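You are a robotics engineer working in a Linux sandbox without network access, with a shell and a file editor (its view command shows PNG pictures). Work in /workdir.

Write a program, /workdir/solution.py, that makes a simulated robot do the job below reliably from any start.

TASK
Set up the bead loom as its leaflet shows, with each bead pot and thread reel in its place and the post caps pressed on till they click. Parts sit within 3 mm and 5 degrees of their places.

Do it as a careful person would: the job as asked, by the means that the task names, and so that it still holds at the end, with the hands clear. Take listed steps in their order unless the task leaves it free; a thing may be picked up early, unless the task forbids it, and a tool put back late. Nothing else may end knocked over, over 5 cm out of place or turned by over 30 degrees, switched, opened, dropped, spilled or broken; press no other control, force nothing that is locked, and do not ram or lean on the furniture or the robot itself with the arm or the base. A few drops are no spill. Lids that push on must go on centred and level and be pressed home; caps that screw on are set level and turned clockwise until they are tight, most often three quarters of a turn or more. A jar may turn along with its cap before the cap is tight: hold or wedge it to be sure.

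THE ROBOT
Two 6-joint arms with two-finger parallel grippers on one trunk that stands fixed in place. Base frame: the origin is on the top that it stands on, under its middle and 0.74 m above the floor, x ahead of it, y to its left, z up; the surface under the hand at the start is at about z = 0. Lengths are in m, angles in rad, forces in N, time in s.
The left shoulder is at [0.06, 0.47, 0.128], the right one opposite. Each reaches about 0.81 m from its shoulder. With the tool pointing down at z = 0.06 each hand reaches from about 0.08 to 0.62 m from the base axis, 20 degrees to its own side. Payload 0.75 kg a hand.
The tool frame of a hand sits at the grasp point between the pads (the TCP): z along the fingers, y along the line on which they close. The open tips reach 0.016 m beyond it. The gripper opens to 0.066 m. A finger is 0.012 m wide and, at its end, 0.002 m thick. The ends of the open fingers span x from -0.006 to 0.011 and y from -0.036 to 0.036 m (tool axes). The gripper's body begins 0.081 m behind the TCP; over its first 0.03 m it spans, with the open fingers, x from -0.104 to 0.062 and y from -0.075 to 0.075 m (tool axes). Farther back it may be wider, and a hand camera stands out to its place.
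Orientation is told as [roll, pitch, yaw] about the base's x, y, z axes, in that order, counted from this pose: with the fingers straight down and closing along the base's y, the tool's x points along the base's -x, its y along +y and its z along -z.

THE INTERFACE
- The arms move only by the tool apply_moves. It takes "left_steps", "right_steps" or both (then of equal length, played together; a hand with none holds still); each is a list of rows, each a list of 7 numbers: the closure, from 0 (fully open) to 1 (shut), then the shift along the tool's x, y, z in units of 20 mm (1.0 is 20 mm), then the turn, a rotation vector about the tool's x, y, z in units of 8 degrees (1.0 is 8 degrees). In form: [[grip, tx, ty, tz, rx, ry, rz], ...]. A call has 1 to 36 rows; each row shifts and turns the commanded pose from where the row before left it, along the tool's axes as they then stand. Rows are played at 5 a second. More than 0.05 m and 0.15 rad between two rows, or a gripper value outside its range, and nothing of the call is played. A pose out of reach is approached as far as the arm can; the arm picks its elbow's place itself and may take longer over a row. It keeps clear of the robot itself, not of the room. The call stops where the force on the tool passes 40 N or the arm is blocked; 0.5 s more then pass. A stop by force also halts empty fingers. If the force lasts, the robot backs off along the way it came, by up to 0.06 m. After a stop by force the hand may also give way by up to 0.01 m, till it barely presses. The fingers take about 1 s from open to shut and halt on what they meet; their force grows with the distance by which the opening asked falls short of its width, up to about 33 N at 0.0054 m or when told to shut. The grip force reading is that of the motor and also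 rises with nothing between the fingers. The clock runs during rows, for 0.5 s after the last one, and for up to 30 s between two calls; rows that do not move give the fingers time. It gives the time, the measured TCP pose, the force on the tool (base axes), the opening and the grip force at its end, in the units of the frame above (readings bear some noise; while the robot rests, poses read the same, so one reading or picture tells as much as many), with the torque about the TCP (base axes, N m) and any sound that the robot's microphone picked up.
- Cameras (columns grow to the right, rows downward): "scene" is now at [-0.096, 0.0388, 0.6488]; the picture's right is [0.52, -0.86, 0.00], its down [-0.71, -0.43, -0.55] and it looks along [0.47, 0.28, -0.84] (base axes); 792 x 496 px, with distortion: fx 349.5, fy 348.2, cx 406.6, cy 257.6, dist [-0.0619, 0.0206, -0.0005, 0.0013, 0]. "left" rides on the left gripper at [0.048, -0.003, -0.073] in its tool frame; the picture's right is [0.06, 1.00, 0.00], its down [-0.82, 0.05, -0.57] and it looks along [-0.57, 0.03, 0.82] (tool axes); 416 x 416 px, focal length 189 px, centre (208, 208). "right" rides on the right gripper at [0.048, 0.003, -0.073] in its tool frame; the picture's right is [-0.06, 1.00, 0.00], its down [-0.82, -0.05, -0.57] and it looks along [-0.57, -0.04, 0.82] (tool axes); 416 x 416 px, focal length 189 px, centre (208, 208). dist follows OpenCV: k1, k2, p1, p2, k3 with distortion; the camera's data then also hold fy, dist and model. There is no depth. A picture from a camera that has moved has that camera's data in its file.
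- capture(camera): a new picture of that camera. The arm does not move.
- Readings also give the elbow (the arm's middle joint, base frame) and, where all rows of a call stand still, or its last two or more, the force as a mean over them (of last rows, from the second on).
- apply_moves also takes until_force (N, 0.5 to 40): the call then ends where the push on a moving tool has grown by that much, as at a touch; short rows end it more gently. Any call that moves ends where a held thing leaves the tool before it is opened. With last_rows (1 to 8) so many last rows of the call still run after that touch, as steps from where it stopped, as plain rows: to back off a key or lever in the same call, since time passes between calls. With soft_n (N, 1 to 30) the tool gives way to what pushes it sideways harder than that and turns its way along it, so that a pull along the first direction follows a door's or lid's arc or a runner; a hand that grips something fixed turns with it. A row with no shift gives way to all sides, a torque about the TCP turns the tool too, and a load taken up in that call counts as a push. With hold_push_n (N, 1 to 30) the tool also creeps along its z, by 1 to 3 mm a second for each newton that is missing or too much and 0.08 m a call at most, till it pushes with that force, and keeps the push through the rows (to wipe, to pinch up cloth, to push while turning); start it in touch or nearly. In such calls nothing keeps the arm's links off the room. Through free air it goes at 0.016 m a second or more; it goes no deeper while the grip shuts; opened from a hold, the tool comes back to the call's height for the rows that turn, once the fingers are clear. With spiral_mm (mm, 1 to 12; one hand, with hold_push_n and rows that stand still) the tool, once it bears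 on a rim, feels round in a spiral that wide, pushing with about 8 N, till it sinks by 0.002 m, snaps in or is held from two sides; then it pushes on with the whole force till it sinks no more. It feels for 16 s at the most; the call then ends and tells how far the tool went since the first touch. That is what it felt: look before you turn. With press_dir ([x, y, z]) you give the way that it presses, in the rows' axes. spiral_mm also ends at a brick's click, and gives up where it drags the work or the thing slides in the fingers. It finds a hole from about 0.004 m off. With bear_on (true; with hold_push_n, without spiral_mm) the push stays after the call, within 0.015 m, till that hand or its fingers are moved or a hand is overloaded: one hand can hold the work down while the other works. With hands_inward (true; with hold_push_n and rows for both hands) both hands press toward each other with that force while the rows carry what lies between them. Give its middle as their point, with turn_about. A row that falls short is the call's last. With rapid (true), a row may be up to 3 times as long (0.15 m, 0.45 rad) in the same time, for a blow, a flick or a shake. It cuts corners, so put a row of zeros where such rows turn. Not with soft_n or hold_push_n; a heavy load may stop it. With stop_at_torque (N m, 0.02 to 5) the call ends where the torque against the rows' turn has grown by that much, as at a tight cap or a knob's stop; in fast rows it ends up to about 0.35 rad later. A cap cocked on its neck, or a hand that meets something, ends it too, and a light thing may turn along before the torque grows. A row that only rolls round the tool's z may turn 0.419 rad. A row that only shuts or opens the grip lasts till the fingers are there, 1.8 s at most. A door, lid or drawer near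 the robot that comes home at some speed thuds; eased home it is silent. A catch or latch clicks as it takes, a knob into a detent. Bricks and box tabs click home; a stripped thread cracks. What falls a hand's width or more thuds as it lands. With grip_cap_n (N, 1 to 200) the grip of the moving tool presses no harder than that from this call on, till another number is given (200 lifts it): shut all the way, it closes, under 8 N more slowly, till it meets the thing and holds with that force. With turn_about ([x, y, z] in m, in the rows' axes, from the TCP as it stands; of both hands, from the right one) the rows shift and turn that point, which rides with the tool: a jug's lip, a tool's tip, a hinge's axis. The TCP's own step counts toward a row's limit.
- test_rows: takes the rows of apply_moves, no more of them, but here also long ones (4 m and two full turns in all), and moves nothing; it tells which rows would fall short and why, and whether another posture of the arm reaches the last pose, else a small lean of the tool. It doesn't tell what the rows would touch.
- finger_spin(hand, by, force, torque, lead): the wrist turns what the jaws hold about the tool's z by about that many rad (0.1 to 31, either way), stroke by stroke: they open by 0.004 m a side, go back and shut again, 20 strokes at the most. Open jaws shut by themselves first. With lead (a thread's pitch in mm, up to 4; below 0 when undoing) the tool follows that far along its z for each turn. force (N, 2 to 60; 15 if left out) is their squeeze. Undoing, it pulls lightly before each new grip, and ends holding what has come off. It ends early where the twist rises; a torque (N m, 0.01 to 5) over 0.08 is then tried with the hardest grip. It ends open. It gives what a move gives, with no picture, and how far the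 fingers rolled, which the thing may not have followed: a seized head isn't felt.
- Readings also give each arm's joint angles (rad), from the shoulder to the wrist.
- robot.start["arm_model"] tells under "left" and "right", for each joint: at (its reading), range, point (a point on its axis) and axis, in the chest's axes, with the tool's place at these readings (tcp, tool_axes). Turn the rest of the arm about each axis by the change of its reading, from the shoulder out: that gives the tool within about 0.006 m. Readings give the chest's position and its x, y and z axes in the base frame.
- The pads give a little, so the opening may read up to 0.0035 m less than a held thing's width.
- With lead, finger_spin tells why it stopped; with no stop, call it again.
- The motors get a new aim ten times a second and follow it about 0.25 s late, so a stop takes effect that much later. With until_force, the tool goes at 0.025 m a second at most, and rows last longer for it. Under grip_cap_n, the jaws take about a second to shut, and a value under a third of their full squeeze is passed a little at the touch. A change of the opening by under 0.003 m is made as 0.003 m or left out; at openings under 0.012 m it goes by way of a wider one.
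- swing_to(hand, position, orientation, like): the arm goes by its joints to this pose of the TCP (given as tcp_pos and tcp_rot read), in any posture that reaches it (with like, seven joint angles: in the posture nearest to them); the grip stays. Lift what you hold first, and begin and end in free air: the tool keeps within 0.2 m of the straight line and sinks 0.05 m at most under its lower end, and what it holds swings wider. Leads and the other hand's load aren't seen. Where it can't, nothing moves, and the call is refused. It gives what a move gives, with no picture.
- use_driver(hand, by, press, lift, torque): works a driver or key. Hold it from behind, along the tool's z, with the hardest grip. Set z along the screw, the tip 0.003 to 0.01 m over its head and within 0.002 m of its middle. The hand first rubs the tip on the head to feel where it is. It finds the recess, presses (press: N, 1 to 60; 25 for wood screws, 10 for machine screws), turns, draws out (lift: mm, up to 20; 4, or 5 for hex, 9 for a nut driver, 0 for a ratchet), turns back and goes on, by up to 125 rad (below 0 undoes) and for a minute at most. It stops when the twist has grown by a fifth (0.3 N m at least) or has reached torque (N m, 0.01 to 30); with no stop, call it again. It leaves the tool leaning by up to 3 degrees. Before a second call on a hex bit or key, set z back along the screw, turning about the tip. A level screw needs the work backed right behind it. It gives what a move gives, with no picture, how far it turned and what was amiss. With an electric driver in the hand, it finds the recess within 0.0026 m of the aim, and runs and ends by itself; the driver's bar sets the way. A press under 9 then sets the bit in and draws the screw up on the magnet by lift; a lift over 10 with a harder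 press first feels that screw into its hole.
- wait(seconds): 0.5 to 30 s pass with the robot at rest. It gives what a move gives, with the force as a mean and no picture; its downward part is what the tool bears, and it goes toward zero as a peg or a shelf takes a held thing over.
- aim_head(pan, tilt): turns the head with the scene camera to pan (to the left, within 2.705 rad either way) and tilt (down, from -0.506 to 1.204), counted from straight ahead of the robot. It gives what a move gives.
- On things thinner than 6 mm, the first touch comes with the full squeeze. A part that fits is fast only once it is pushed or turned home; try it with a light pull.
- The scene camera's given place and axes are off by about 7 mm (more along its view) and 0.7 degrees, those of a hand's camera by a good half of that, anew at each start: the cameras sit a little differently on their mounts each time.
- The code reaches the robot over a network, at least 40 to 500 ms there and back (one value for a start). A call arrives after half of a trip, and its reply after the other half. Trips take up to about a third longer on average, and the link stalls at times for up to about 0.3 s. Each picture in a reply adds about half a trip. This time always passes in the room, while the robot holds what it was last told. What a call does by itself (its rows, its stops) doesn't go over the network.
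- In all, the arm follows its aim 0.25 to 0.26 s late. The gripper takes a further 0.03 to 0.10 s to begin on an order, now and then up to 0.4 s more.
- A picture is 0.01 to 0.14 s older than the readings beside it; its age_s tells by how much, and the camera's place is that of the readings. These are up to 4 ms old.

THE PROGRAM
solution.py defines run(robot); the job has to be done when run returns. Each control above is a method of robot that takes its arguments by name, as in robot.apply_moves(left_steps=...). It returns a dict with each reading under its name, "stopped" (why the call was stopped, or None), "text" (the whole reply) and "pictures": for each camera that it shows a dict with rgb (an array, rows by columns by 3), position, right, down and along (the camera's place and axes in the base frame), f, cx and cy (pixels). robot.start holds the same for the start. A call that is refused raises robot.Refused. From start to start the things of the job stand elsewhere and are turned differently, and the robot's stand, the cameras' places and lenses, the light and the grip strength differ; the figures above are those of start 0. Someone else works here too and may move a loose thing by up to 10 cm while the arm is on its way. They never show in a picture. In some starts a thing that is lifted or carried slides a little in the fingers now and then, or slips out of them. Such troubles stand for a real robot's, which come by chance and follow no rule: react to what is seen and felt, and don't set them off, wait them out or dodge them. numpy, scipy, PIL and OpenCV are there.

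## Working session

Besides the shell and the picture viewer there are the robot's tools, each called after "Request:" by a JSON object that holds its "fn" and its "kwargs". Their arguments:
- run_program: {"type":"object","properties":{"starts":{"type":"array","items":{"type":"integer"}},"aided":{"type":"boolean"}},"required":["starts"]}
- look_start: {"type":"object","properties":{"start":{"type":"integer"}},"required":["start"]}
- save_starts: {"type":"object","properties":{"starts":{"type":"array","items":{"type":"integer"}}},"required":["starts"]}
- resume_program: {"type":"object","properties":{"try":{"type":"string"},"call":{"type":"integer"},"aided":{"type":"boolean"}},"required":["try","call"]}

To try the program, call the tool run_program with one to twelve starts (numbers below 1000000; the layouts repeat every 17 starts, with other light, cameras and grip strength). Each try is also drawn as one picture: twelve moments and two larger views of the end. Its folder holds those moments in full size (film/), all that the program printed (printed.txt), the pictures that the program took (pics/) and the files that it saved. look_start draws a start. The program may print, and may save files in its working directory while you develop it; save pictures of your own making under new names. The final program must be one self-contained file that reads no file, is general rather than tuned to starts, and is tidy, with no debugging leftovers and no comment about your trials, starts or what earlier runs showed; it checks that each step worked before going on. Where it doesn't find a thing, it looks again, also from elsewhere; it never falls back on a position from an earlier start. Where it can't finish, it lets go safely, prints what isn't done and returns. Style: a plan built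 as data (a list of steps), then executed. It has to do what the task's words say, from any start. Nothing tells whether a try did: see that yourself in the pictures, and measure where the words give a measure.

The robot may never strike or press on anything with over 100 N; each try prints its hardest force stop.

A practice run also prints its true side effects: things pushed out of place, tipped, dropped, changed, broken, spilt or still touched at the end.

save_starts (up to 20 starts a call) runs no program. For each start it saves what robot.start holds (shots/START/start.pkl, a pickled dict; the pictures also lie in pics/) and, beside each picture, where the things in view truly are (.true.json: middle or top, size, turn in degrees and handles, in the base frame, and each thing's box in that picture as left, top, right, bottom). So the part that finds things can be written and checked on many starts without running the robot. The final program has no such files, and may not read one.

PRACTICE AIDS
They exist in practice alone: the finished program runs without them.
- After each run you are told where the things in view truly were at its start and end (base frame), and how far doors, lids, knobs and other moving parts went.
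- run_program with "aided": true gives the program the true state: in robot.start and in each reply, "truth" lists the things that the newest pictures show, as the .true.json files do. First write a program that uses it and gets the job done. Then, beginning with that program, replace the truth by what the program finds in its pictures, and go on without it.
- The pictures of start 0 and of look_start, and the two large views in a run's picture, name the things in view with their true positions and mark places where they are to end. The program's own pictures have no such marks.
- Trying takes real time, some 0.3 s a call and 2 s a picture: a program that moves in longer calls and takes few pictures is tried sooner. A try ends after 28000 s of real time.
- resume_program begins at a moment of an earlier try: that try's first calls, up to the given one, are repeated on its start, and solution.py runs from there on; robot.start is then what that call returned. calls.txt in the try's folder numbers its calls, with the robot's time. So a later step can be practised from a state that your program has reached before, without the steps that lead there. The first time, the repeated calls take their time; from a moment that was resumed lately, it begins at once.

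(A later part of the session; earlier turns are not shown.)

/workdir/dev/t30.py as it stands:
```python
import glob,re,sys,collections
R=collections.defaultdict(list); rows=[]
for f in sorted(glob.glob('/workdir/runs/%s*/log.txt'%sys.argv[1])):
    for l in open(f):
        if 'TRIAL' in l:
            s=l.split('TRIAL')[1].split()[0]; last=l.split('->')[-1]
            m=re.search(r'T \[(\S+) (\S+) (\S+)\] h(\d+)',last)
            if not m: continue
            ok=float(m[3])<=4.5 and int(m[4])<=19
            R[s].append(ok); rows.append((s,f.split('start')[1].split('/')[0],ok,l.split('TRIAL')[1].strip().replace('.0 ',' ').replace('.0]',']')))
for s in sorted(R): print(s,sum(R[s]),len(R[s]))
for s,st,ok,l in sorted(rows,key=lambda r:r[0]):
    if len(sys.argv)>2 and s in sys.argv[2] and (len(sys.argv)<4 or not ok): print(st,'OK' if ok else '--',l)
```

```bash
cd /workdir; python3 dev/t30.py 017 J | sed 's/lean//; s/dir//'
```

```text
I 16 24
J 18 24
K 14 24
L 18 24
10 OK J  12  105 [6.1 4.9 10.9] T [6.9 5.1 10] h31 p64 F[-2  0  4] -> [1.2 2.6 11.3] T [2 3 11] h31 p64 F[ 9 -5 -1] -> [-2.8 -0.9 4.6] T [-1 -1 4] h16 p65 F[12 -5 -3] -> [-0.4 -0.7 2] T [0 -1 1] h17 p64 F[-14   6   6] []
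10 OK J  12  105 [5.6 4.7 10.2] T [4.9 5.1 10] h31 p64 F[0 0 2] -> [0.7 3 10.8] T [1 3 10] h31 p65 F[ 9 -5 -2] -> [-3.2 -0.1 5.9] T [-1 -0 5] h17 p65 F[13 -5 -2] -> [-0.2 -0.6 2] T [-1 -0 1] h17 p64 F[-13   6   5] []
10 -- J  12  105 [3.1 7 12.4] T [2.9 7 12] h30 p64 F[0 1 2] -> [-1.9 2.9 12] T [-0 3 12] h31 p66 F[ 9 -6 -1] -> [-5.7 1.2 10.6] T [-3 1 10] h17 p66 F[14 -4  1] -> [-3.1 0.5 9.2] T [-2 1 9] h17 p65 F[-7  3  7] []
10 -- J  12  105 [3.5 5.9 10.7] T [3.9 6 10] h31 p64 F[1 0 2] -> [-1.2 4.4 11.4] T [-0 4 11] h30 p65 F[ 8 -4  0] -> [-5.1 1.6 10.7] T [-3 2 10] h16 p66 F[14 -5  2] -> [-2.8 1.4 9.3] T [-1 2 9] h16 p65 F[-3  1  4] []
12 OK J  12  8 [4.2 4.3 10.8] T [4 4 10] h31 p64 F[1 1 3] -> [-0.2 0.4 10.8] T [1 1 10] h31 p66 F[6 5 1] -> [-2.8 -1.8 4.3] T [-2 -1 4] h16 p66 F[5 5 0] -> [-0.7 0.2 2.5] T [-1 -0 2] h16 p64 F[-5 -4  0] []
12 OK J  12  85 [5.9 5.5 10.7] T [6 5 10] h30 p64 F[0 1 3] -> [1.9 1.2 9.8] T [2 2 10] h31 p65 F[0 2 3] -> [-1.5 -0.5 2.9] T [-1 -1 2] h17 p65 F[ 6 -4 -2] -> [-0.8 0.3 1.8] T [-1 0 1] h17 p64 F[0 0 6] []
12 OK J  12  85 [5.5 5.3 10.5] T [5 5 10] h30 p64 F[-1  1  3] -> [2.1 0.3 8.4] T [2 1 8] h30 p65 F[-3  5 -1] -> [-3.3 -1.1 3.5] T [-2 -1 3] h16 p66 F[ 6 -3 -2] -> [-0.4 0.1 1.6] T [0 0 1] h16 p64 F[ 0 -2  7] []
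12 OK J  12  -165 [4.5 5.6 11.2] T [4 6 11] h30 p64 F[0 0 4] -> [-0.9 3.2 9.9] T [-0 3 10] h31 p65 F[ 4  4 -1] -> [-4.2 -1.5 3.7] T [-2 -1 3] h17 p66 F[ 6  4 -1] -> [-0.6 1.1 1.8] T [-1 -0 2] h16 p64 F[-5 -5  2] []
13 OK J  -36  -20 [6.8 6.3 10.8] T [6.9 6.2 11] h31 p64 F[0 0 2] -> [1.8 -0.1 9.3] T [2 1 9] h30 p65 F[ 5 10 -1] -> [-0.9 -2.3 3.6] T [-1 -2 3] h16 p65 F[ 3  8 -1] -> [1.1 2.1 2.5] T [1 0 2] h16 p65 F[-3 -8  0] []
13 OK J  -36  -20 [3.6 3.3 9.9] T [3.9 2.1 10] h32 p64 F[0 0 2] -> [1.2 -0.5 9] T [2 0.1 9] h31 p66 F[ 5  9 -1] -> [-1.2 -3.1 3.3] T [0.1 -2 3] h16 p65 F[4 8 0] -> [0.1 -0.2 2.2] T [0 -1 2] h16 p64 F[-4 -7  0] []
13 OK J  -36  -20 [5.4 2.7 10.1] T [4.9 2.1 10] h31 p64 F[ 0 -2  2] -> [2.2 -1.7 9.3] T [3 -0.9 9] h31 p66 F[ 4 10 -1] -> [-0.7 -3.4 4.6] T [0.1 -2 4] h16 p65 F[ 3  8 -1] -> [1.1 0 2.3] T [1 0 2] h16 p65 F[-3 -7 -1] []
13 -- J  -36  -103 [6.7 4.3 10.4] T [8.1 4.8 11] h30 p64 F[ 0 -2  4] -> [3.6 -0.6 8.9] T [5 0.9 9] h31 p65 F[-3  6 -2] -> [1.2 -2.4 7.5] T [2 -1.1 8] h18 p65 F[-3 10  8] -> [1.4 -0.8 6.8] T [2 -0.1 7] h17 p64 F[ 0 -3 16] []
15 OK J  -24  168 [3.7 5.7 11.2] T [1.9 5 13] h30 p64 F[0 0 4] -> [-1.3 0.1 12.1] T [-1 1 14] h31 p67 F[8 7 1] -> [-3.7 -3.3 5.3] T [-3 -2 7] h16 p67 F[ 8  6 -1] -> [-0 -0.7 0] T [-1 -0 2] h16 p65 F[-8 -5  1] []
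15 OK J  -24  168 [4.5 7.2 10.1] T [2.9 7 12] h30 p64 F[0 1 3] -> [-1.6 1.1 13.2] T [-1 2 15] h31 p66 F[8 7 0] -> [-3.1 -1.4 6.4] T [-2 -1 8] h16 p67 F[ 8  6 -1] -> [-0.7 -0 2.3] T [-1 -1 4] h16 p65 F[-6 -5  0] []
15 OK J  -24  169 [4 4.4 11.6] T [4 4 14] h31 p64 F[-1 -1  4] -> [-2.2 1.6 10.4] T [-0 2 13] h31 p66 F[8 7 0] -> [-3.3 -1.4 2.8] T [-2 -1 5] h18 p66 F[ 8  6 -1] -> [-0.2 0.4 -0.8] T [0 0 2] h17 p64 F[-8 -6  1] []
15 -- J  -24  169 [4.6 6.2 10.8] T [4 6 13] h30 p64 F[0 0 2] -> [-0.6 1.8 12.6] T [-0 3 14] h31 p64 F[8 6 1] -> [-3.5 -1.6 6.3] T [-2 -2 8] h17 p64 F[7 6 0] -> [-1.7 0.4 6.5] T [-2 -1 8] h17 p65 F[-9 -6  4] []
3 OK J  -12  -171 [4.2 6.6 10.5] T [3.8 6.1 10] h30 p64 F[0 0 2] -> [-2 -0.4 10.8] T [-0 1 11] h30 p67 F[ 9  7 -1] -> [-4 -3.5 4.1] T [-1.9 -2.1 4] h17 p67 F[ 9  6 -3] -> [-1.2 -1.1 1.8] T [0 -1 2] h17 p64 F[-10  -6   3] []
3 OK J  -12  -171 [5.2 5.7 10.5] T [4.8 5.2 10] h30 p64 F[-3 -2  4] -> [-0.4 1.3 10.4] T [-0.1 2 10] h30 p65 F[ 8  6 -2] -> [-1.8 -0.7 3.8] T [-1 -0 3] h18 p65 F[ 9  7 -2] -> [-0.3 0.1 2.4] T [0 0 2] h17 p64 F[-11  -8   3] []
3 -- J  -12  -74 [3.6 6 11.9] T [3.2 5.9 12] h30 p64 F[ 3 -1  4] -> [0.9 4.7 8.7] T [2.2 4.9 8] h29 p65 F[13 -6  3] -> [-0.8 1.2 8.8] T [0.1 3 8] h17 p65 F[ 9 -6  6] -> [-0.9 0.8 8.7] T [0.1 2 8] h17 p65 F[ 1 -2  9] []
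3 OK J  -12  -171 [6.1 5.5 10.9] T [5.9 4.2 11] h29 p64 F[-1 -1  3] -> [-1.4 1.3 10.2] T [-0.1 2 10] h30 p66 F[ 8  6 -2] -> [-4 -0.7 4.4] T [-3 -0.1 4] h16 p66 F[10  7 -1] -> [-1.8 0.6 2.2] T [-1 -0 2] h16 p65 F[-9 -8  4] []
9 OK J  12  -14 [5.5 4.4 10.5] T [5.9 4.2 12] h30 p64 F[2 2 3] -> [1.4 -0.9 8.4] T [2 1.1 10] h30 p65 F[6 8 0] -> [-1.9 -1.1 2.6] T [-1 -0 5] h17 p65 F[4 7 0] -> [-0.2 1.3 1.4] T [-0 1 3] h16 p64 F[-3 -6  0] []
9 OK J  12  159 [3.7 4.1 11.2] T [3.9 4.1 13] h29 p64 F[-1 -1  4] -> [-0.2 -1.8 10.9] T [1 0 12] h30 p66 F[ 5  5 -1] -> [-2.7 -4.4 4.4] T [-1.9 -2.1 6] h17 p66 F[ 4  7 -1] -> [-0.9 -0.7 0.4] T [0 0 2] h17 p64 F[-4 -8  1] []
9 OK J  12  -95 [3.3 4.2 9.6] T [4.2 4.9 11] h31 p64 F[ 2 -1  3] -> [1.3 -0.3 10.8] T [2 0.9 12] h31 p65 F[-3  5 -1] -> [-1.3 -4.5 5.4] T [-0.1 -2 7] h16 p66 F[-2  7 -2] -> [-1.5 -1.1 2.2] T [-1 -1 4] h17 p65 F[ 1 -3  3] []
9 -- J  12  -94 [3.7 3.9 8.5] T [4.1 3.9 10] h31 p64 F[-3  5 -1] -> [0 -1.3 8.6] T [2 0.9 10] h31 p66 F[ 0  2 -2] -> [0.4 -7 7.9] T [0.9 -4 9] h17 p66 F[-4  9  4] -> [0.3 -3.7 3.8] T [0.9 -2 5] h17 p65 F[0 0 4] []
```

```bash
cd /workdir; python3 dev/t30.py 017 KL f | sed 's/lean//; s/dir//' | tail -n +5
```

```text
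10 -- K  12  103 [5.2 6.1 11.8] T [4.9 6.1 11] h34 p64 F[-2  2  3] -> [-0 4.2 12.7] T [2 4 12] h35 p65 F[10 -6  0] -> [-4.4 1 10.5] T [-2 1 10] h17 p66 F[13 -4  1] -> [-2.5 1.6 8.8] T [-2 2 8] h16 p64 F[-11   6   7] []
10 -- K  12  103 [5.2 6.3 10.6] T [5.9 6.1 10] h34 p64 F[-3  1  2] -> [0.4 2.9 12.2] T [2 3 12] h34 p65 F[ 9 -5  0] -> [-4.4 1 10] T [-2 1 10] h17 p66 F[14 -4  2] -> [-1.3 -0 8.5] T [-0 1 8] h16 p64 F[-8  4  5] []
13 -- K  -36  -100 [6.2 3.4 10.4] T [7.1 3.8 11] h35 p64 F[ 0 -1  3] -> [3 -0.9 11.3] T [3.1 1.9 12] h35 p66 F[-4  7 -3] -> [0.1 -3.5 7.3] T [-0.1 -2 8] h17 p65 F[-4 10  7] -> [0.4 -2.2 4.2] T [1 -1 5] h17 p65 F[ 1 -2  2] []
15 -- K  -24  -89 [6.7 5.6 10.8] T [5 5 13] h34 p64 F[-1  1  2] -> [2.7 2.8 8.7] T [2 2 10] h34 p65 F[ 2 -1  3] -> [-1.8 2 9.3] T [-3 2 11] h16 p64 F[ 7 -5 -2] -> [-0.3 1.6 6.4] T [-2 2 8] h16 p64 F[-3  3  6] []
15 -- K  -24  -89 [4 4.8 13.2] T [2 5 15] h34 p64 F[ 3 -2  6] -> [2 4.9 13.5] T [1 4 15] h34 p65 F[5 0 8] -> [-3 -0.6 7.5] T [-4 0 9] h18 p64 F[ 7 -6  0] -> [-2.5 -0.7 5.8] T [-4 0 8] h17 p64 F[-3  2  7] []
15 -- K  -24  69 [6.2 8 11.6] T [6.1 6.9 14] h35 p64 F[1 0 4] -> [2.7 3.7 9.3] T [3 3 12] h35 p64 F[ 9 -4  1] -> [0.5 0.6 5.4] T [1 -0 7] h17 p64 F[ 7 -5  4] -> [0.6 0.8 5.3] T [1 -0 7] h17 p64 F[-1  2  2] []
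3 -- K  -12  -71 [6.2 7.6 10.5] T [6.3 8.8 9] h33 p64 F[ 5 -2  3] -> [3.3 5 9.7] T [4.2 6.9 8] h34 p66 F[13 -6  3] -> [1.4 1.7 10.6] T [2.1 3.9 9] h17 p65 F[ 9 -4  8] -> [1.5 2.1 10.5] T [2.2 4.9 9] h17 p65 F[-1  1  8] []
3 -- K  -12  -71 [5.5 6.7 11] T [6.2 5.8 10] h33 p64 F[ 3 -1  4] -> [2.9 5.8 8.4] T [3.2 4.9 8] h34 p64 F[12 -5  2] -> [-0.5 0.8 8.9] T [0 1 8] h17 p65 F[ 8 -7  7] -> [-0.5 1.3 8.9] T [0.1 2 8] h17 p65 F[ 1 -2  7] []
3 -- K  -12  86 [4.4 6.1 11.5] T [4.2 6.9 11] h35 p64 F[-1  1  3] -> [2.2 2.7 9.9] T [2.1 3.9 9] h35 p65 F[ 2 -3  0] -> [-1.6 0.4 8] T [-1 1 8] h17 p65 F[11 -7  3] -> [-1.4 0.7 7.9] T [-1 1 7] h17 p65 F[ 3 -1  9] []
9 -- K  12  -91 [7.3 6.2 11.6] T [7.2 6.8 13] h35 p64 F[ 0 -1  3] -> [5.3 2.6 10.3] T [5.1 2.8 11] h35 p64 F[0 1 2] -> [3.5 -3 7.3] T [4 -1.1 9] h16 p65 F[-5  9  7] -> [3.6 -1.9 6.3] T [4 -1.1 8] h16 p64 F[ 0 -3 17] []
10 -- L  12  105 [5.5 5 8.6] T [5 4 8] h31 p64 F[-4  2  2] -> [-2 2.9 14.8] T [-0 3 14] h31 p66 F[ 9 -3  1] -> [-5.6 -0.5 10.1] T [-4 -0 10] h17 p66 F[13 -5 -3] -> [-2.6 -0.5 8.5] T [-2 -1 8] h16 p65 F[-12   6   6] []
15 -- L  -24  168 [6.7 7.1 10.9] T [4.9 7 13] h31 p64 F[0 0 4] -> [-3.1 -1.7 14.5] T [-3 -1 17] h30 p66 F[8 6 2] -> [-4.2 -4.9 7.3] T [-4 -3 10] h16 p66 F[7 6 0] -> [-1.4 -2 5.9] T [-3 -2 8] h16 p64 F[-10  -6   5] []
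15 -- L  -24  -8 [4.9 7.3 10.2] T [4.9 7 12] h31 p64 F[2 1 2] -> [-2 2.8 7] T [1 4 9] h31 p66 F[11 10  2] -> [-2.2 -0 6.7] T [-0 1 8] h17 p66 F[9 7 3] -> [0.9 2.1 7] T [1 1 9] h16 p65 F[-10  -7   1] []
15 -- L  -24  169 [5.7 5.7 9.8] T [5 6 12] h30 p64 F[0 1 2] -> [-3.8 -2.3 14.8] T [-1 -0 17] h31 p68 F[8 6 2] -> [-6.2 -5.5 8.9] T [-4 -4 11] h17 p68 F[9 8 1] -> [-0.9 -2.3 6.3] T [-1 -2 8] h17 p65 F[-6 -4  4] []
3 -- L  -12  89 [4 6.7 9.3] T [3.2 6.9 9] h31 p64 F[-2  2  3] -> [2 2.4 7.4] T [3.1 3.9 7] h32 p65 F[-2  5  4] -> [-2.5 0.4 9.7] T [-1 1 9] h17 p66 F[11 -5  4] -> [0.3 1.6 8.3] T [1.1 2 8] h17 p64 F[-2  4 12] []
3 -- L  -12  89 [3.9 5.3 9] T [3.2 4.9 9] h31 p64 F[-5  6  1] -> [-0.4 0.4 9] T [1.1 2 9] h31 p66 F[ 4 -2 -2] -> [-4.3 0.1 6.9] T [-3 1.1 7] h17 p66 F[ 9 -6 -1] -> [-2 0.8 5.1] T [-2 1.1 5] h17 p65 F[-3  1  2] []
```

```bash
cd /workdir && wc -l src/* dev/x_caps.py dev/hooks.py
```

```text
   144 src/a_geometry.py
   108 src/b_shapes.py
   294 src/c_vision.py
   177 src/d_finder.py
   286 src/e_arm.py
   279 src/f_room.py
   211 src/g_bench.py
   216 src/h_moves.py
   390 src/i_job.py
    67 dev/x_caps.py
    94 dev/hooks.py
  2266 total
```

```bash
cd /workdir && cat src/i_job.py
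```

```text
# ---------------------------------------------------------------- the job

CORNERS = [(a * 145, b * 46) for a in BOTH for b in BOTH]
PLAN = [
    Step("red pot", (-56, -26, 14), 6),
    Step("white pot", (0, -26, 14), 6),
    Step("blue pot", (56, -26, 14), 6),
    Step("black reel", (-35, 36, 19), 26.7),
    Step("yellow reel", (35, 36, 19), 26.7),
    *[Step("comb", (side * 102, 0, 30), 11.7) for side in BOTH],
    *[Step("post", (x, y, 32), 12.2) for x, y in CORNERS],
    *[Step("roller", (side * 145, 0, 40.7), 26.7) for side in BOTH],
    *[Step("cap", (x, y, 64), 8, clicks=True) for x, y in CORNERS],
]
MOST_ACTIONS, MOST_SETBACKS = 30, 6       # for one step
HUNTING_SPOTS = [(0.14, 0.05), (0.42, 0.05), (0.2, 0.3), (0.42, 0.36), (0.42, -0.2), (0.2, -0.17)]


class Job:
    def __init__(self, robot, plan):
        self.plan, self.bench = plan, Bench(robot, plan)
        self.planner, self.troubles = Planner(self.bench), (Setback, robot.Refused, np.linalg.LinAlgError)
        self.active, self.clicked, self.ready = None, [], False

    # ------------------------------------------------------------ getting about

    def travel(self, arm, goal):
        if self.active not in (None, arm):
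            self.park(self.active)
        self.active = arm
        arm.anchor()
        arm.follow(*((pose, 0.045) for pose in clear_path(arm, goal, self.bench.obstacles(), self.bench.load)))

    def park(self, arm):
        self.travel(arm, frame(TOOL_DOWN, (0.27, arm.chain.shoulder[1], 0.27)))
        self.active = arm if self.bench.load else None

    def withdraw(self):
        """Takes the working hand up and out of the way from wherever it has got to."""
        bench, arm = self.bench, self.active
        if arm:
            if bench.load and arm.width < bench.load.width / 2:
                bench.load = None
            if not bench.load and arm.closure == 1:
                arm.grip(arm.width + 0.012)
            pose = arm.pose
            arm.follow((shifted(pose, lift_of(bench.load.body(pose))) if bench.load else backed(pose), 0.015), may_stop=True)
            self.park(arm)

    # ------------------------------------------------------------ looking

    def survey(self):
        self.withdraw()
        self.bench.survey()

    def look_at_loom(self, arm):
        """Brings the loom's pose and the load's up to date. Gives the view, if the loom is in it."""
        bench, (view, tool) = self.bench, arm.look()
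        seen = bench.learn_loom(view, lambda: tool() @ arm.mount, [bench.load.body(tool())] if bench.load else [])
        if bench.load:
            bench.fit_load(view, tool())
        log_view("loom", view, ([bench.load.body(tool())] if bench.load else []) + bench.assembly(), [], "seen %s %s" % (seen, bench.last_support))  #D
        return view if seen else None

    def check_loom(self, arm):
        if not self.look_at_loom(arm):
            raise Setback("the loom is not where it was")

    def views_of(self, spot, heights, most):
        """Pairs of an arm and a pose that looks at the spot, those of the nearer arm first."""
        arms = sorted(self.bench.arms, key=lambda arm: length(arm.chain.shoulder - spot) - 0.15 * (arm is self.active))
        return [(arm, pose) for arm in arms for pose in viewpoints(arm, [spot], heights, self.bench.obstacles(), most)][:most]

    def calibrate(self, arm):
        spots = carry(self.bench.calibration.loom_pose(), [(x, 0, 0) for x in (-0.11, 0, 0.11)])
        poses, good = viewpoints(arm, spots, (0.15, 0.2), self.bench.obstacles(), 5), 0
        for pose in poses:
            if good < 3:
                self.travel(arm, pose)
                good += self.look_at_loom(arm) is not None
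        if poses and not good:
            raise Setback(f"the {arm.side} hand does not see the loom")

    def hunt(self):
        """Looks through the hands' cameras for the parts that the head has not found."""
        for x, y in HUNTING_SPOTS:
            for arm, pose in self.views_of(np.array([x, y, 0]), [0.19], 1) if self.bench.missing() else ():
                self.travel(arm, pose)
                view, _ = arm.look()
                self.bench.gather(Finder(view, self.bench.assembly()))
                log_survey(self.bench, view, self.bench.missing())  #D

    def prepare(self):
        """Finds everything, and learns where the hands truly are from how they see the loom."""
        for arm in self.bench.arms:
            self.park(arm)
        self.survey()
        for arm in self.bench.arms:
            self.calibrate(arm)
        self.survey()
        self.hunt()
        self.ready = True

    def unconfirmed(self, steps):
        """Those of the steps whose parts are not seen in their places from any of several viewpoints."""
        bench, seen = self.bench, False
        for arm, pose in self.views_of(np.mean([bench.goal(step)[:3, 3] for step in steps], 0), [0.16], 3):
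            self.travel(arm, pose)
            view = self.look_at_loom(arm)
            if view:
                steps, seen = [step for step in steps if not bench.shows_in_place(view, step)], True
            if not steps:
                break
        if not seen:
            raise Setback("the loom is not where it was")
        return steps

    def looks_right(self, step):
        view = self.look_at_loom(self.active)
        return bool(view) and self.bench.shows_in_place(view, step) or not self.unconfirmed([step])

    # ------------------------------------------------------------ taking hold and letting go

    def hover(self, hold, obstacles):
        """Comes down to just above what is to be held, with the fingers as wide as there is room for."""
        arm, level = hold.arm, hold.tool[2, 3] + hold.grip.depth + 0.02
        if arm.target[2, 3] > level + 0.015:
            arm.set_opening(obstacles.widest_opening(hold.tool, hold.grip.span(hold.roll)))
            arm.follow((backed(hold.tool, level + 0.025), 0.025))
            arm.follow((backed(hold.tool, level), 0.008))

    def close_on(self, hold, obstacles):
        """Lowers the fingers round the thing and shuts them. Gives the grip that they have got."""
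        arm, grip, tool = hold.arm, hold.grip, hold.tool
        self.hover(hold, obstacles)
        heights = [grip.depth + 0.007, *(height for height in (0.016, 0.006, 0) if height < grip.depth)]
        arm.creep(*(backed(tool, tool[2, 3] + height) for height in heights))
        slip = carry(inverse(arm.pose), hold.part[:3, 3]) - carry(inverse(tool), hold.part[:3, 3])
        arm.grip(0)
        log("gripped width %.1f off %s" % (arm.width / MM, mm(difference(arm.pose, tool))))  #D
        grip = min((Grip(grip.kind, axis, grip.lean, grip.spot) for axis in GRIPS[grip.kind.shape][0]),
                   key=lambda grip: abs(grip.width - 0.0005 - arm.width))
        if not -0.0038 < arm.width - grip.width < 0.003:
            raise Setback(f"the fingers have not closed on the {grip.kind.name} as they should")
        return Load(grip.kind, grip.axis, grip.lean, grip.spot, shifted(inverse(grip.tool()), slip * [1, 0, 1]))

    def check_load(self, arm):
        if arm.width < self.bench.load.width / 2:
            raise Setback(f"the {self.bench.load.kind.name} has slipped out of the fingers")

    def let_go(self, arm):
        arm.grip(self.bench.obstacles().widest_opening(arm.pose, arm.width))
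        self.bench.load, pose = None, arm.pose
        arm.follow((backed(pose, pose[2, 3] + 0.05), 0.015), (backed(pose), 0.03))

    # ------------------------------------------------------------ actions

    def pick(self, part, hold):
        """Takes the part up, unless it turns out to lie so differently that the move has to be planned anew."""
        bench, arm = self.bench, hold.arm
        arm.set_opening(WIDEST)
        self.travel(arm, backed(hold.tool))
        for shift in () if part.askew else (0.014, 0.005):
            bench.spot(arm, part, shift)
            planned, obstacles = hold, bench.obstacles(part)
            poses = [pose for pose in like_poses(part.kind, part.pose) if length(difference(pose, planned.part)[3:]) < 0.35]
            hold = best_hold(arm, planned.grip, poses, obstacles, [planned.roll])
            if hold.cost > planned.cost + 3 or length(hold.part[:3, 3] - planned.part[:3, 3]) > 0.025:
                return arm.follow((backed(arm.target), 0.03))
            self.hover(hold, obstacles)
        bench.loose.remove(part)
        bench.load = self.close_on(hold, bench.obstacles())
        bench.load.askew = part.askew
        arm.follow((shifted(hold.tool, lift_of(part)), 0.02))
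        self.check_load(arm)

    def stand_on_table(self, hold):
        bench, arm, load = self.bench, hold.arm, self.bench.load
        self.travel(arm, shifted(hold.tool, lift_of(Body(load.kind, hold.part))))
        self.check_load(arm)
        view, tool = arm.look()
        bench.fit_load(view, tool())
        log_view("held", view, [load.body(tool())], [], "")  #D
        if arm.margin(hold.tool) < -0.02:
            return
        arm.follow((shifted(hold.tool, 0.035 * UP), 0.015))
        arm.creep(shifted(hold.tool, 0.02 * UP), shifted(hold.tool, 0.01 * UP))
        arm.follow((nudged(shifted(hold.tool, 0.001 * UP), arm.bias), 0.003))
        arm.touch(-0.008 * UP, 5)
        log("stood", mm(difference(arm.pose, hold.tool)))  #D
        bench.loose.append(Body(load.kind, load.kind.standing(*load.body(arm.pose).at[:2], yaw_of(hold.part))))
        self.let_go(arm)

    def insert(self, hold, step):
        bench, arm, load, depth = self.bench, hold.arm, self.bench.load, step.depth * MM
        like = inverse(bench.goal(step)) @ hold.part

        def tool(height):
            return shifted(bench.goal(step) @ like @ load.tool(), height * UP)

        def error():
            return difference(load.body(arm.pose).pose, bench.goal(step) @ like)

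        def look():
            self.check_load(arm)
            self.check_loom(arm)
            return arm.margin(tool(0)) > -0.02
        self.travel(arm, tool(lift_of(Body(step.kind, hold.part))[2]))
        for _ in range(3):
            if not look():
                return
            arm.anchor()
            arm.follow((tool(depth + 0.035), 0.015))
            arm.creep(tool(depth + 0.019), tool(depth + 0.009))
            look()
            arm.creep(tool(depth + 0.005), tool(depth + 0.0015))
            log("at entry", mm(error()), truth_near(bench.goal(step)))  #D
            if self.push_in(arm, step, tool, error):
                break
            arm.follow((shifted(arm.pose, (depth + 0.04 - error()[2]) * UP), 0.01))
        else:
            raise Setback(f"the {step.part} does not go in")
        self.let_go(arm)
        log("let go", truth_near(bench.goal(step)))  #D
        bench.done.append(step)
        if not self.looks_right(step) and not step.clicks:
            bench.reopen(step)

    def push_in(self, arm, step, tool, error):
        """Lowers the load into its place, feeling for the way where it stalls. Tells whether it has got there."""
        self.bench.calibration.loosen("loom", [0.0007, 0.0007, 0.004])
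        for height in (step.depth * MM - 0.006, -0.002):
            arm.follow((nudged(tool(height), arm.bias), 0.0025), may_stop=True)
            log("entered", mm(error()), arm.force)  #D
            if error()[2] > max(height, 0) + 0.003 or not arm.aim_known:
                arm.press(8, -UP, spiral_mm=3)
                log("spiral", mm(error()), arm.force, [v for k, v in arm.reply.items() if "went" in k])  #D
                self.bench.calibration.loosen("loom", [0.002, 0.002, 0.01])
                if 0.002 < error()[2] < step.depth * MM - 0.003:
                    arm.touch(-(error()[2] + 0.008) * UP, 6)
                break
        return error()[2] < 0.004

    def press_home(self, step, hold):
        """Presses on the part's top with the shut fingertips till it clicks."""
        bench, arm = self.bench, hold.arm
        like = inverse(bench.goal(step)) @ hold.tool

        def tool(height):
            return shifted(bench.goal(step) @ like, height * UP)
        arm.set_opening(WIDEST)
        self.travel(arm, tool(0.055))
        self.check_loom(arm)
        arm.set_opening(0)
        arm.follow((tool(0.04), 0.008))
        arm.creep(tool(0.024), tool(0.014))
        heard = len(arm.sounds)
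        for newtons in (16, 23, 30):
            arm.press(newtons, -UP, rows=8)
            log("pressed", newtons, mm(difference(arm.pose, tool(0))), arm.force, arm.sounds[heard:], truth_near(bench.goal(step)))  #D
            if any("snap" in sound or "click" in sound for sound in arm.sounds[heard:]):
                self.clicked.append(step)
                break
        arm.follow((shifted(arm.pose, 0.02 * UP), 0.01))
        arm.set_opening(WIDEST)
        arm.follow((tool(0.06), 0.015))
        if step not in self.clicked:
            if not self.looks_right(step):
                bench.reopen(step)
            raise Setback(f"the {step.part} has not clicked")

    def drag_loom(self, drag):
        bench, hold, arm = self.bench, drag.pick, drag.pick.arm
        loom, corner = bench.calibration["loom"].copy(), inverse(bench.calibration.loom_pose()) @ hold.part
        arm.set_opening(WIDEST)
        self.travel(arm, backed(hold.tool))
        self.check_loom(arm)
        hold.part = bench.calibration.loom_pose() @ corner
        self.close_on(hold, bench.obstacles())
        arm.follow(*((drag.tool_after(loom, share), 0.004) for share in np.linspace(0.2, 1, 5)))
        bench.calibration["loom"][:] = drag.loom_after(loom, 1)
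        bench.calibration.loosen("loom", [0.006, 0.006, 0.05])
        log("dragged", mm(difference(arm.pose, drag.tool_after(loom, 1))), arm.force)  #D
        self.let_go(arm)
        self.survey()

    # ------------------------------------------------------------ steps

    def is_done(self, step):
        return step in (self.clicked if step.clicks else self.bench.done)

    def choose(self, step):
        """The next action that the step needs, with the hold that it uses."""
        bench = self.bench
        if step in bench.done:
            hold = self.planner.poke(step)
            return hold, lambda: self.press_home(step, hold)
        if bench.load:
            move = self.planner.next_move(step, self.active)
            log_move(step, move, bench.load)  #D
            return move.put, lambda: self.stand_on_table(move.put) if move.rest else self.insert(move.put, step)
        if not any(part.kind is step.kind for part in bench.loose):
            self.hunt()
        parts = [part for part in bench.loose if part.kind is step.kind]
        if not parts:
            raise Setback(f"no {step.part} is in sight")
        move = self.planner.first_move(step, parts)
        log_move(step, move)  #D
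        if isinstance(move, Drag):
            return move.pick, lambda: self.drag_loom(move)
        return move.pick if move.put.arm else move.put, lambda: self.pick(move.part, move.pick)

    def advance(self, step):
        checkpoint(self, step)  #D
        hold, action = self.choose(step)
        if not np.isfinite(hold.cost):
            raise Setback(f"no way was found to bring the {step.part} to its place")
        try:
            action()
        except Setback:
            self.planner.failed.append(hold)
            raise

    def persist(self, name, action, is_done):
        """Repeats the action till its aim is reached, with a fresh look round after each setback."""
        setbacks, stale = 0, False
        for _ in range(MOST_ACTIONS):
            if is_done() or setbacks == MOST_SETBACKS:
                break
            try:
                if stale:
                    self.survey()
                stale = False
                action()
            except self.troubles as setback:
                print(f"{name}: {setback}")
                log("SETBACK", setback)  #D
                setbacks, stale = setbacks + 1, True
        return is_done()

    def can_begin(self, step):
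        """The parts at one end of the loom rest on each other, so each waits for the earlier ones there."""
        return all(self.is_done(other) for other in self.plan[:self.plan.index(step)] if other.place[0] == step.place[0])

    def inspect(self):
        """Looks the whole loom over; what is off its place and bears nothing else becomes a step to do again."""
        bench = self.bench
        groups = [[step for step in bench.done if round(step.place[0] / 150) == third] for third in (-1, 0, 1)]
        self.amiss = [step for group in groups if group for step in self.unconfirmed(group) if step not in self.clicked]
        for step in self.amiss:
            if not any(other.place[0] == step.place[0] and other.place[2] > step.place[2] for other in bench.done):
                bench.reopen(step)

    def empty_hands(self):
        self.withdraw()
        if self.bench.load:
            self.bench.load.askew = True
            self.advance(self.planner.step_for(self.bench.load.kind))
            self.withdraw()

    def execute(self):
        """Works through the plan, and a second time through whatever is then still open. Gives what isn't done."""
        for arm in self.bench.arms:
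            arm.learn_mount(arm.robot.start["pictures"][arm.side])
        if not self.persist("looking round", self.prepare, lambda: self.ready):
            return self.plan
        return self.work()

    def work(self):
        for _ in range(2):
            for step in self.plan:
                if self.can_begin(step) and not self.persist(step, lambda: self.advance(step), lambda: self.is_done(step)):
                    self.persist("letting go", self.empty_hands, lambda: not self.active)
            self.amiss = None
            self.persist("checking", self.inspect, lambda: self.amiss is not None)
            if all(map(self.is_done, self.plan)):
                break
        return [step for step in self.plan if not self.is_done(step) or step in (self.amiss or ())]


def run(robot):
    robot = Logged(robot)  #D
    job = Job(robot, PLAN)
    watch(job)  #D
    undone = job.execute()
    job.persist("letting go", job.empty_hands, lambda: not job.active)
    print("Not done: " + "; ".join(map(str, undone)) if undone else "The loom is set up.")
    log_end()  #D
```

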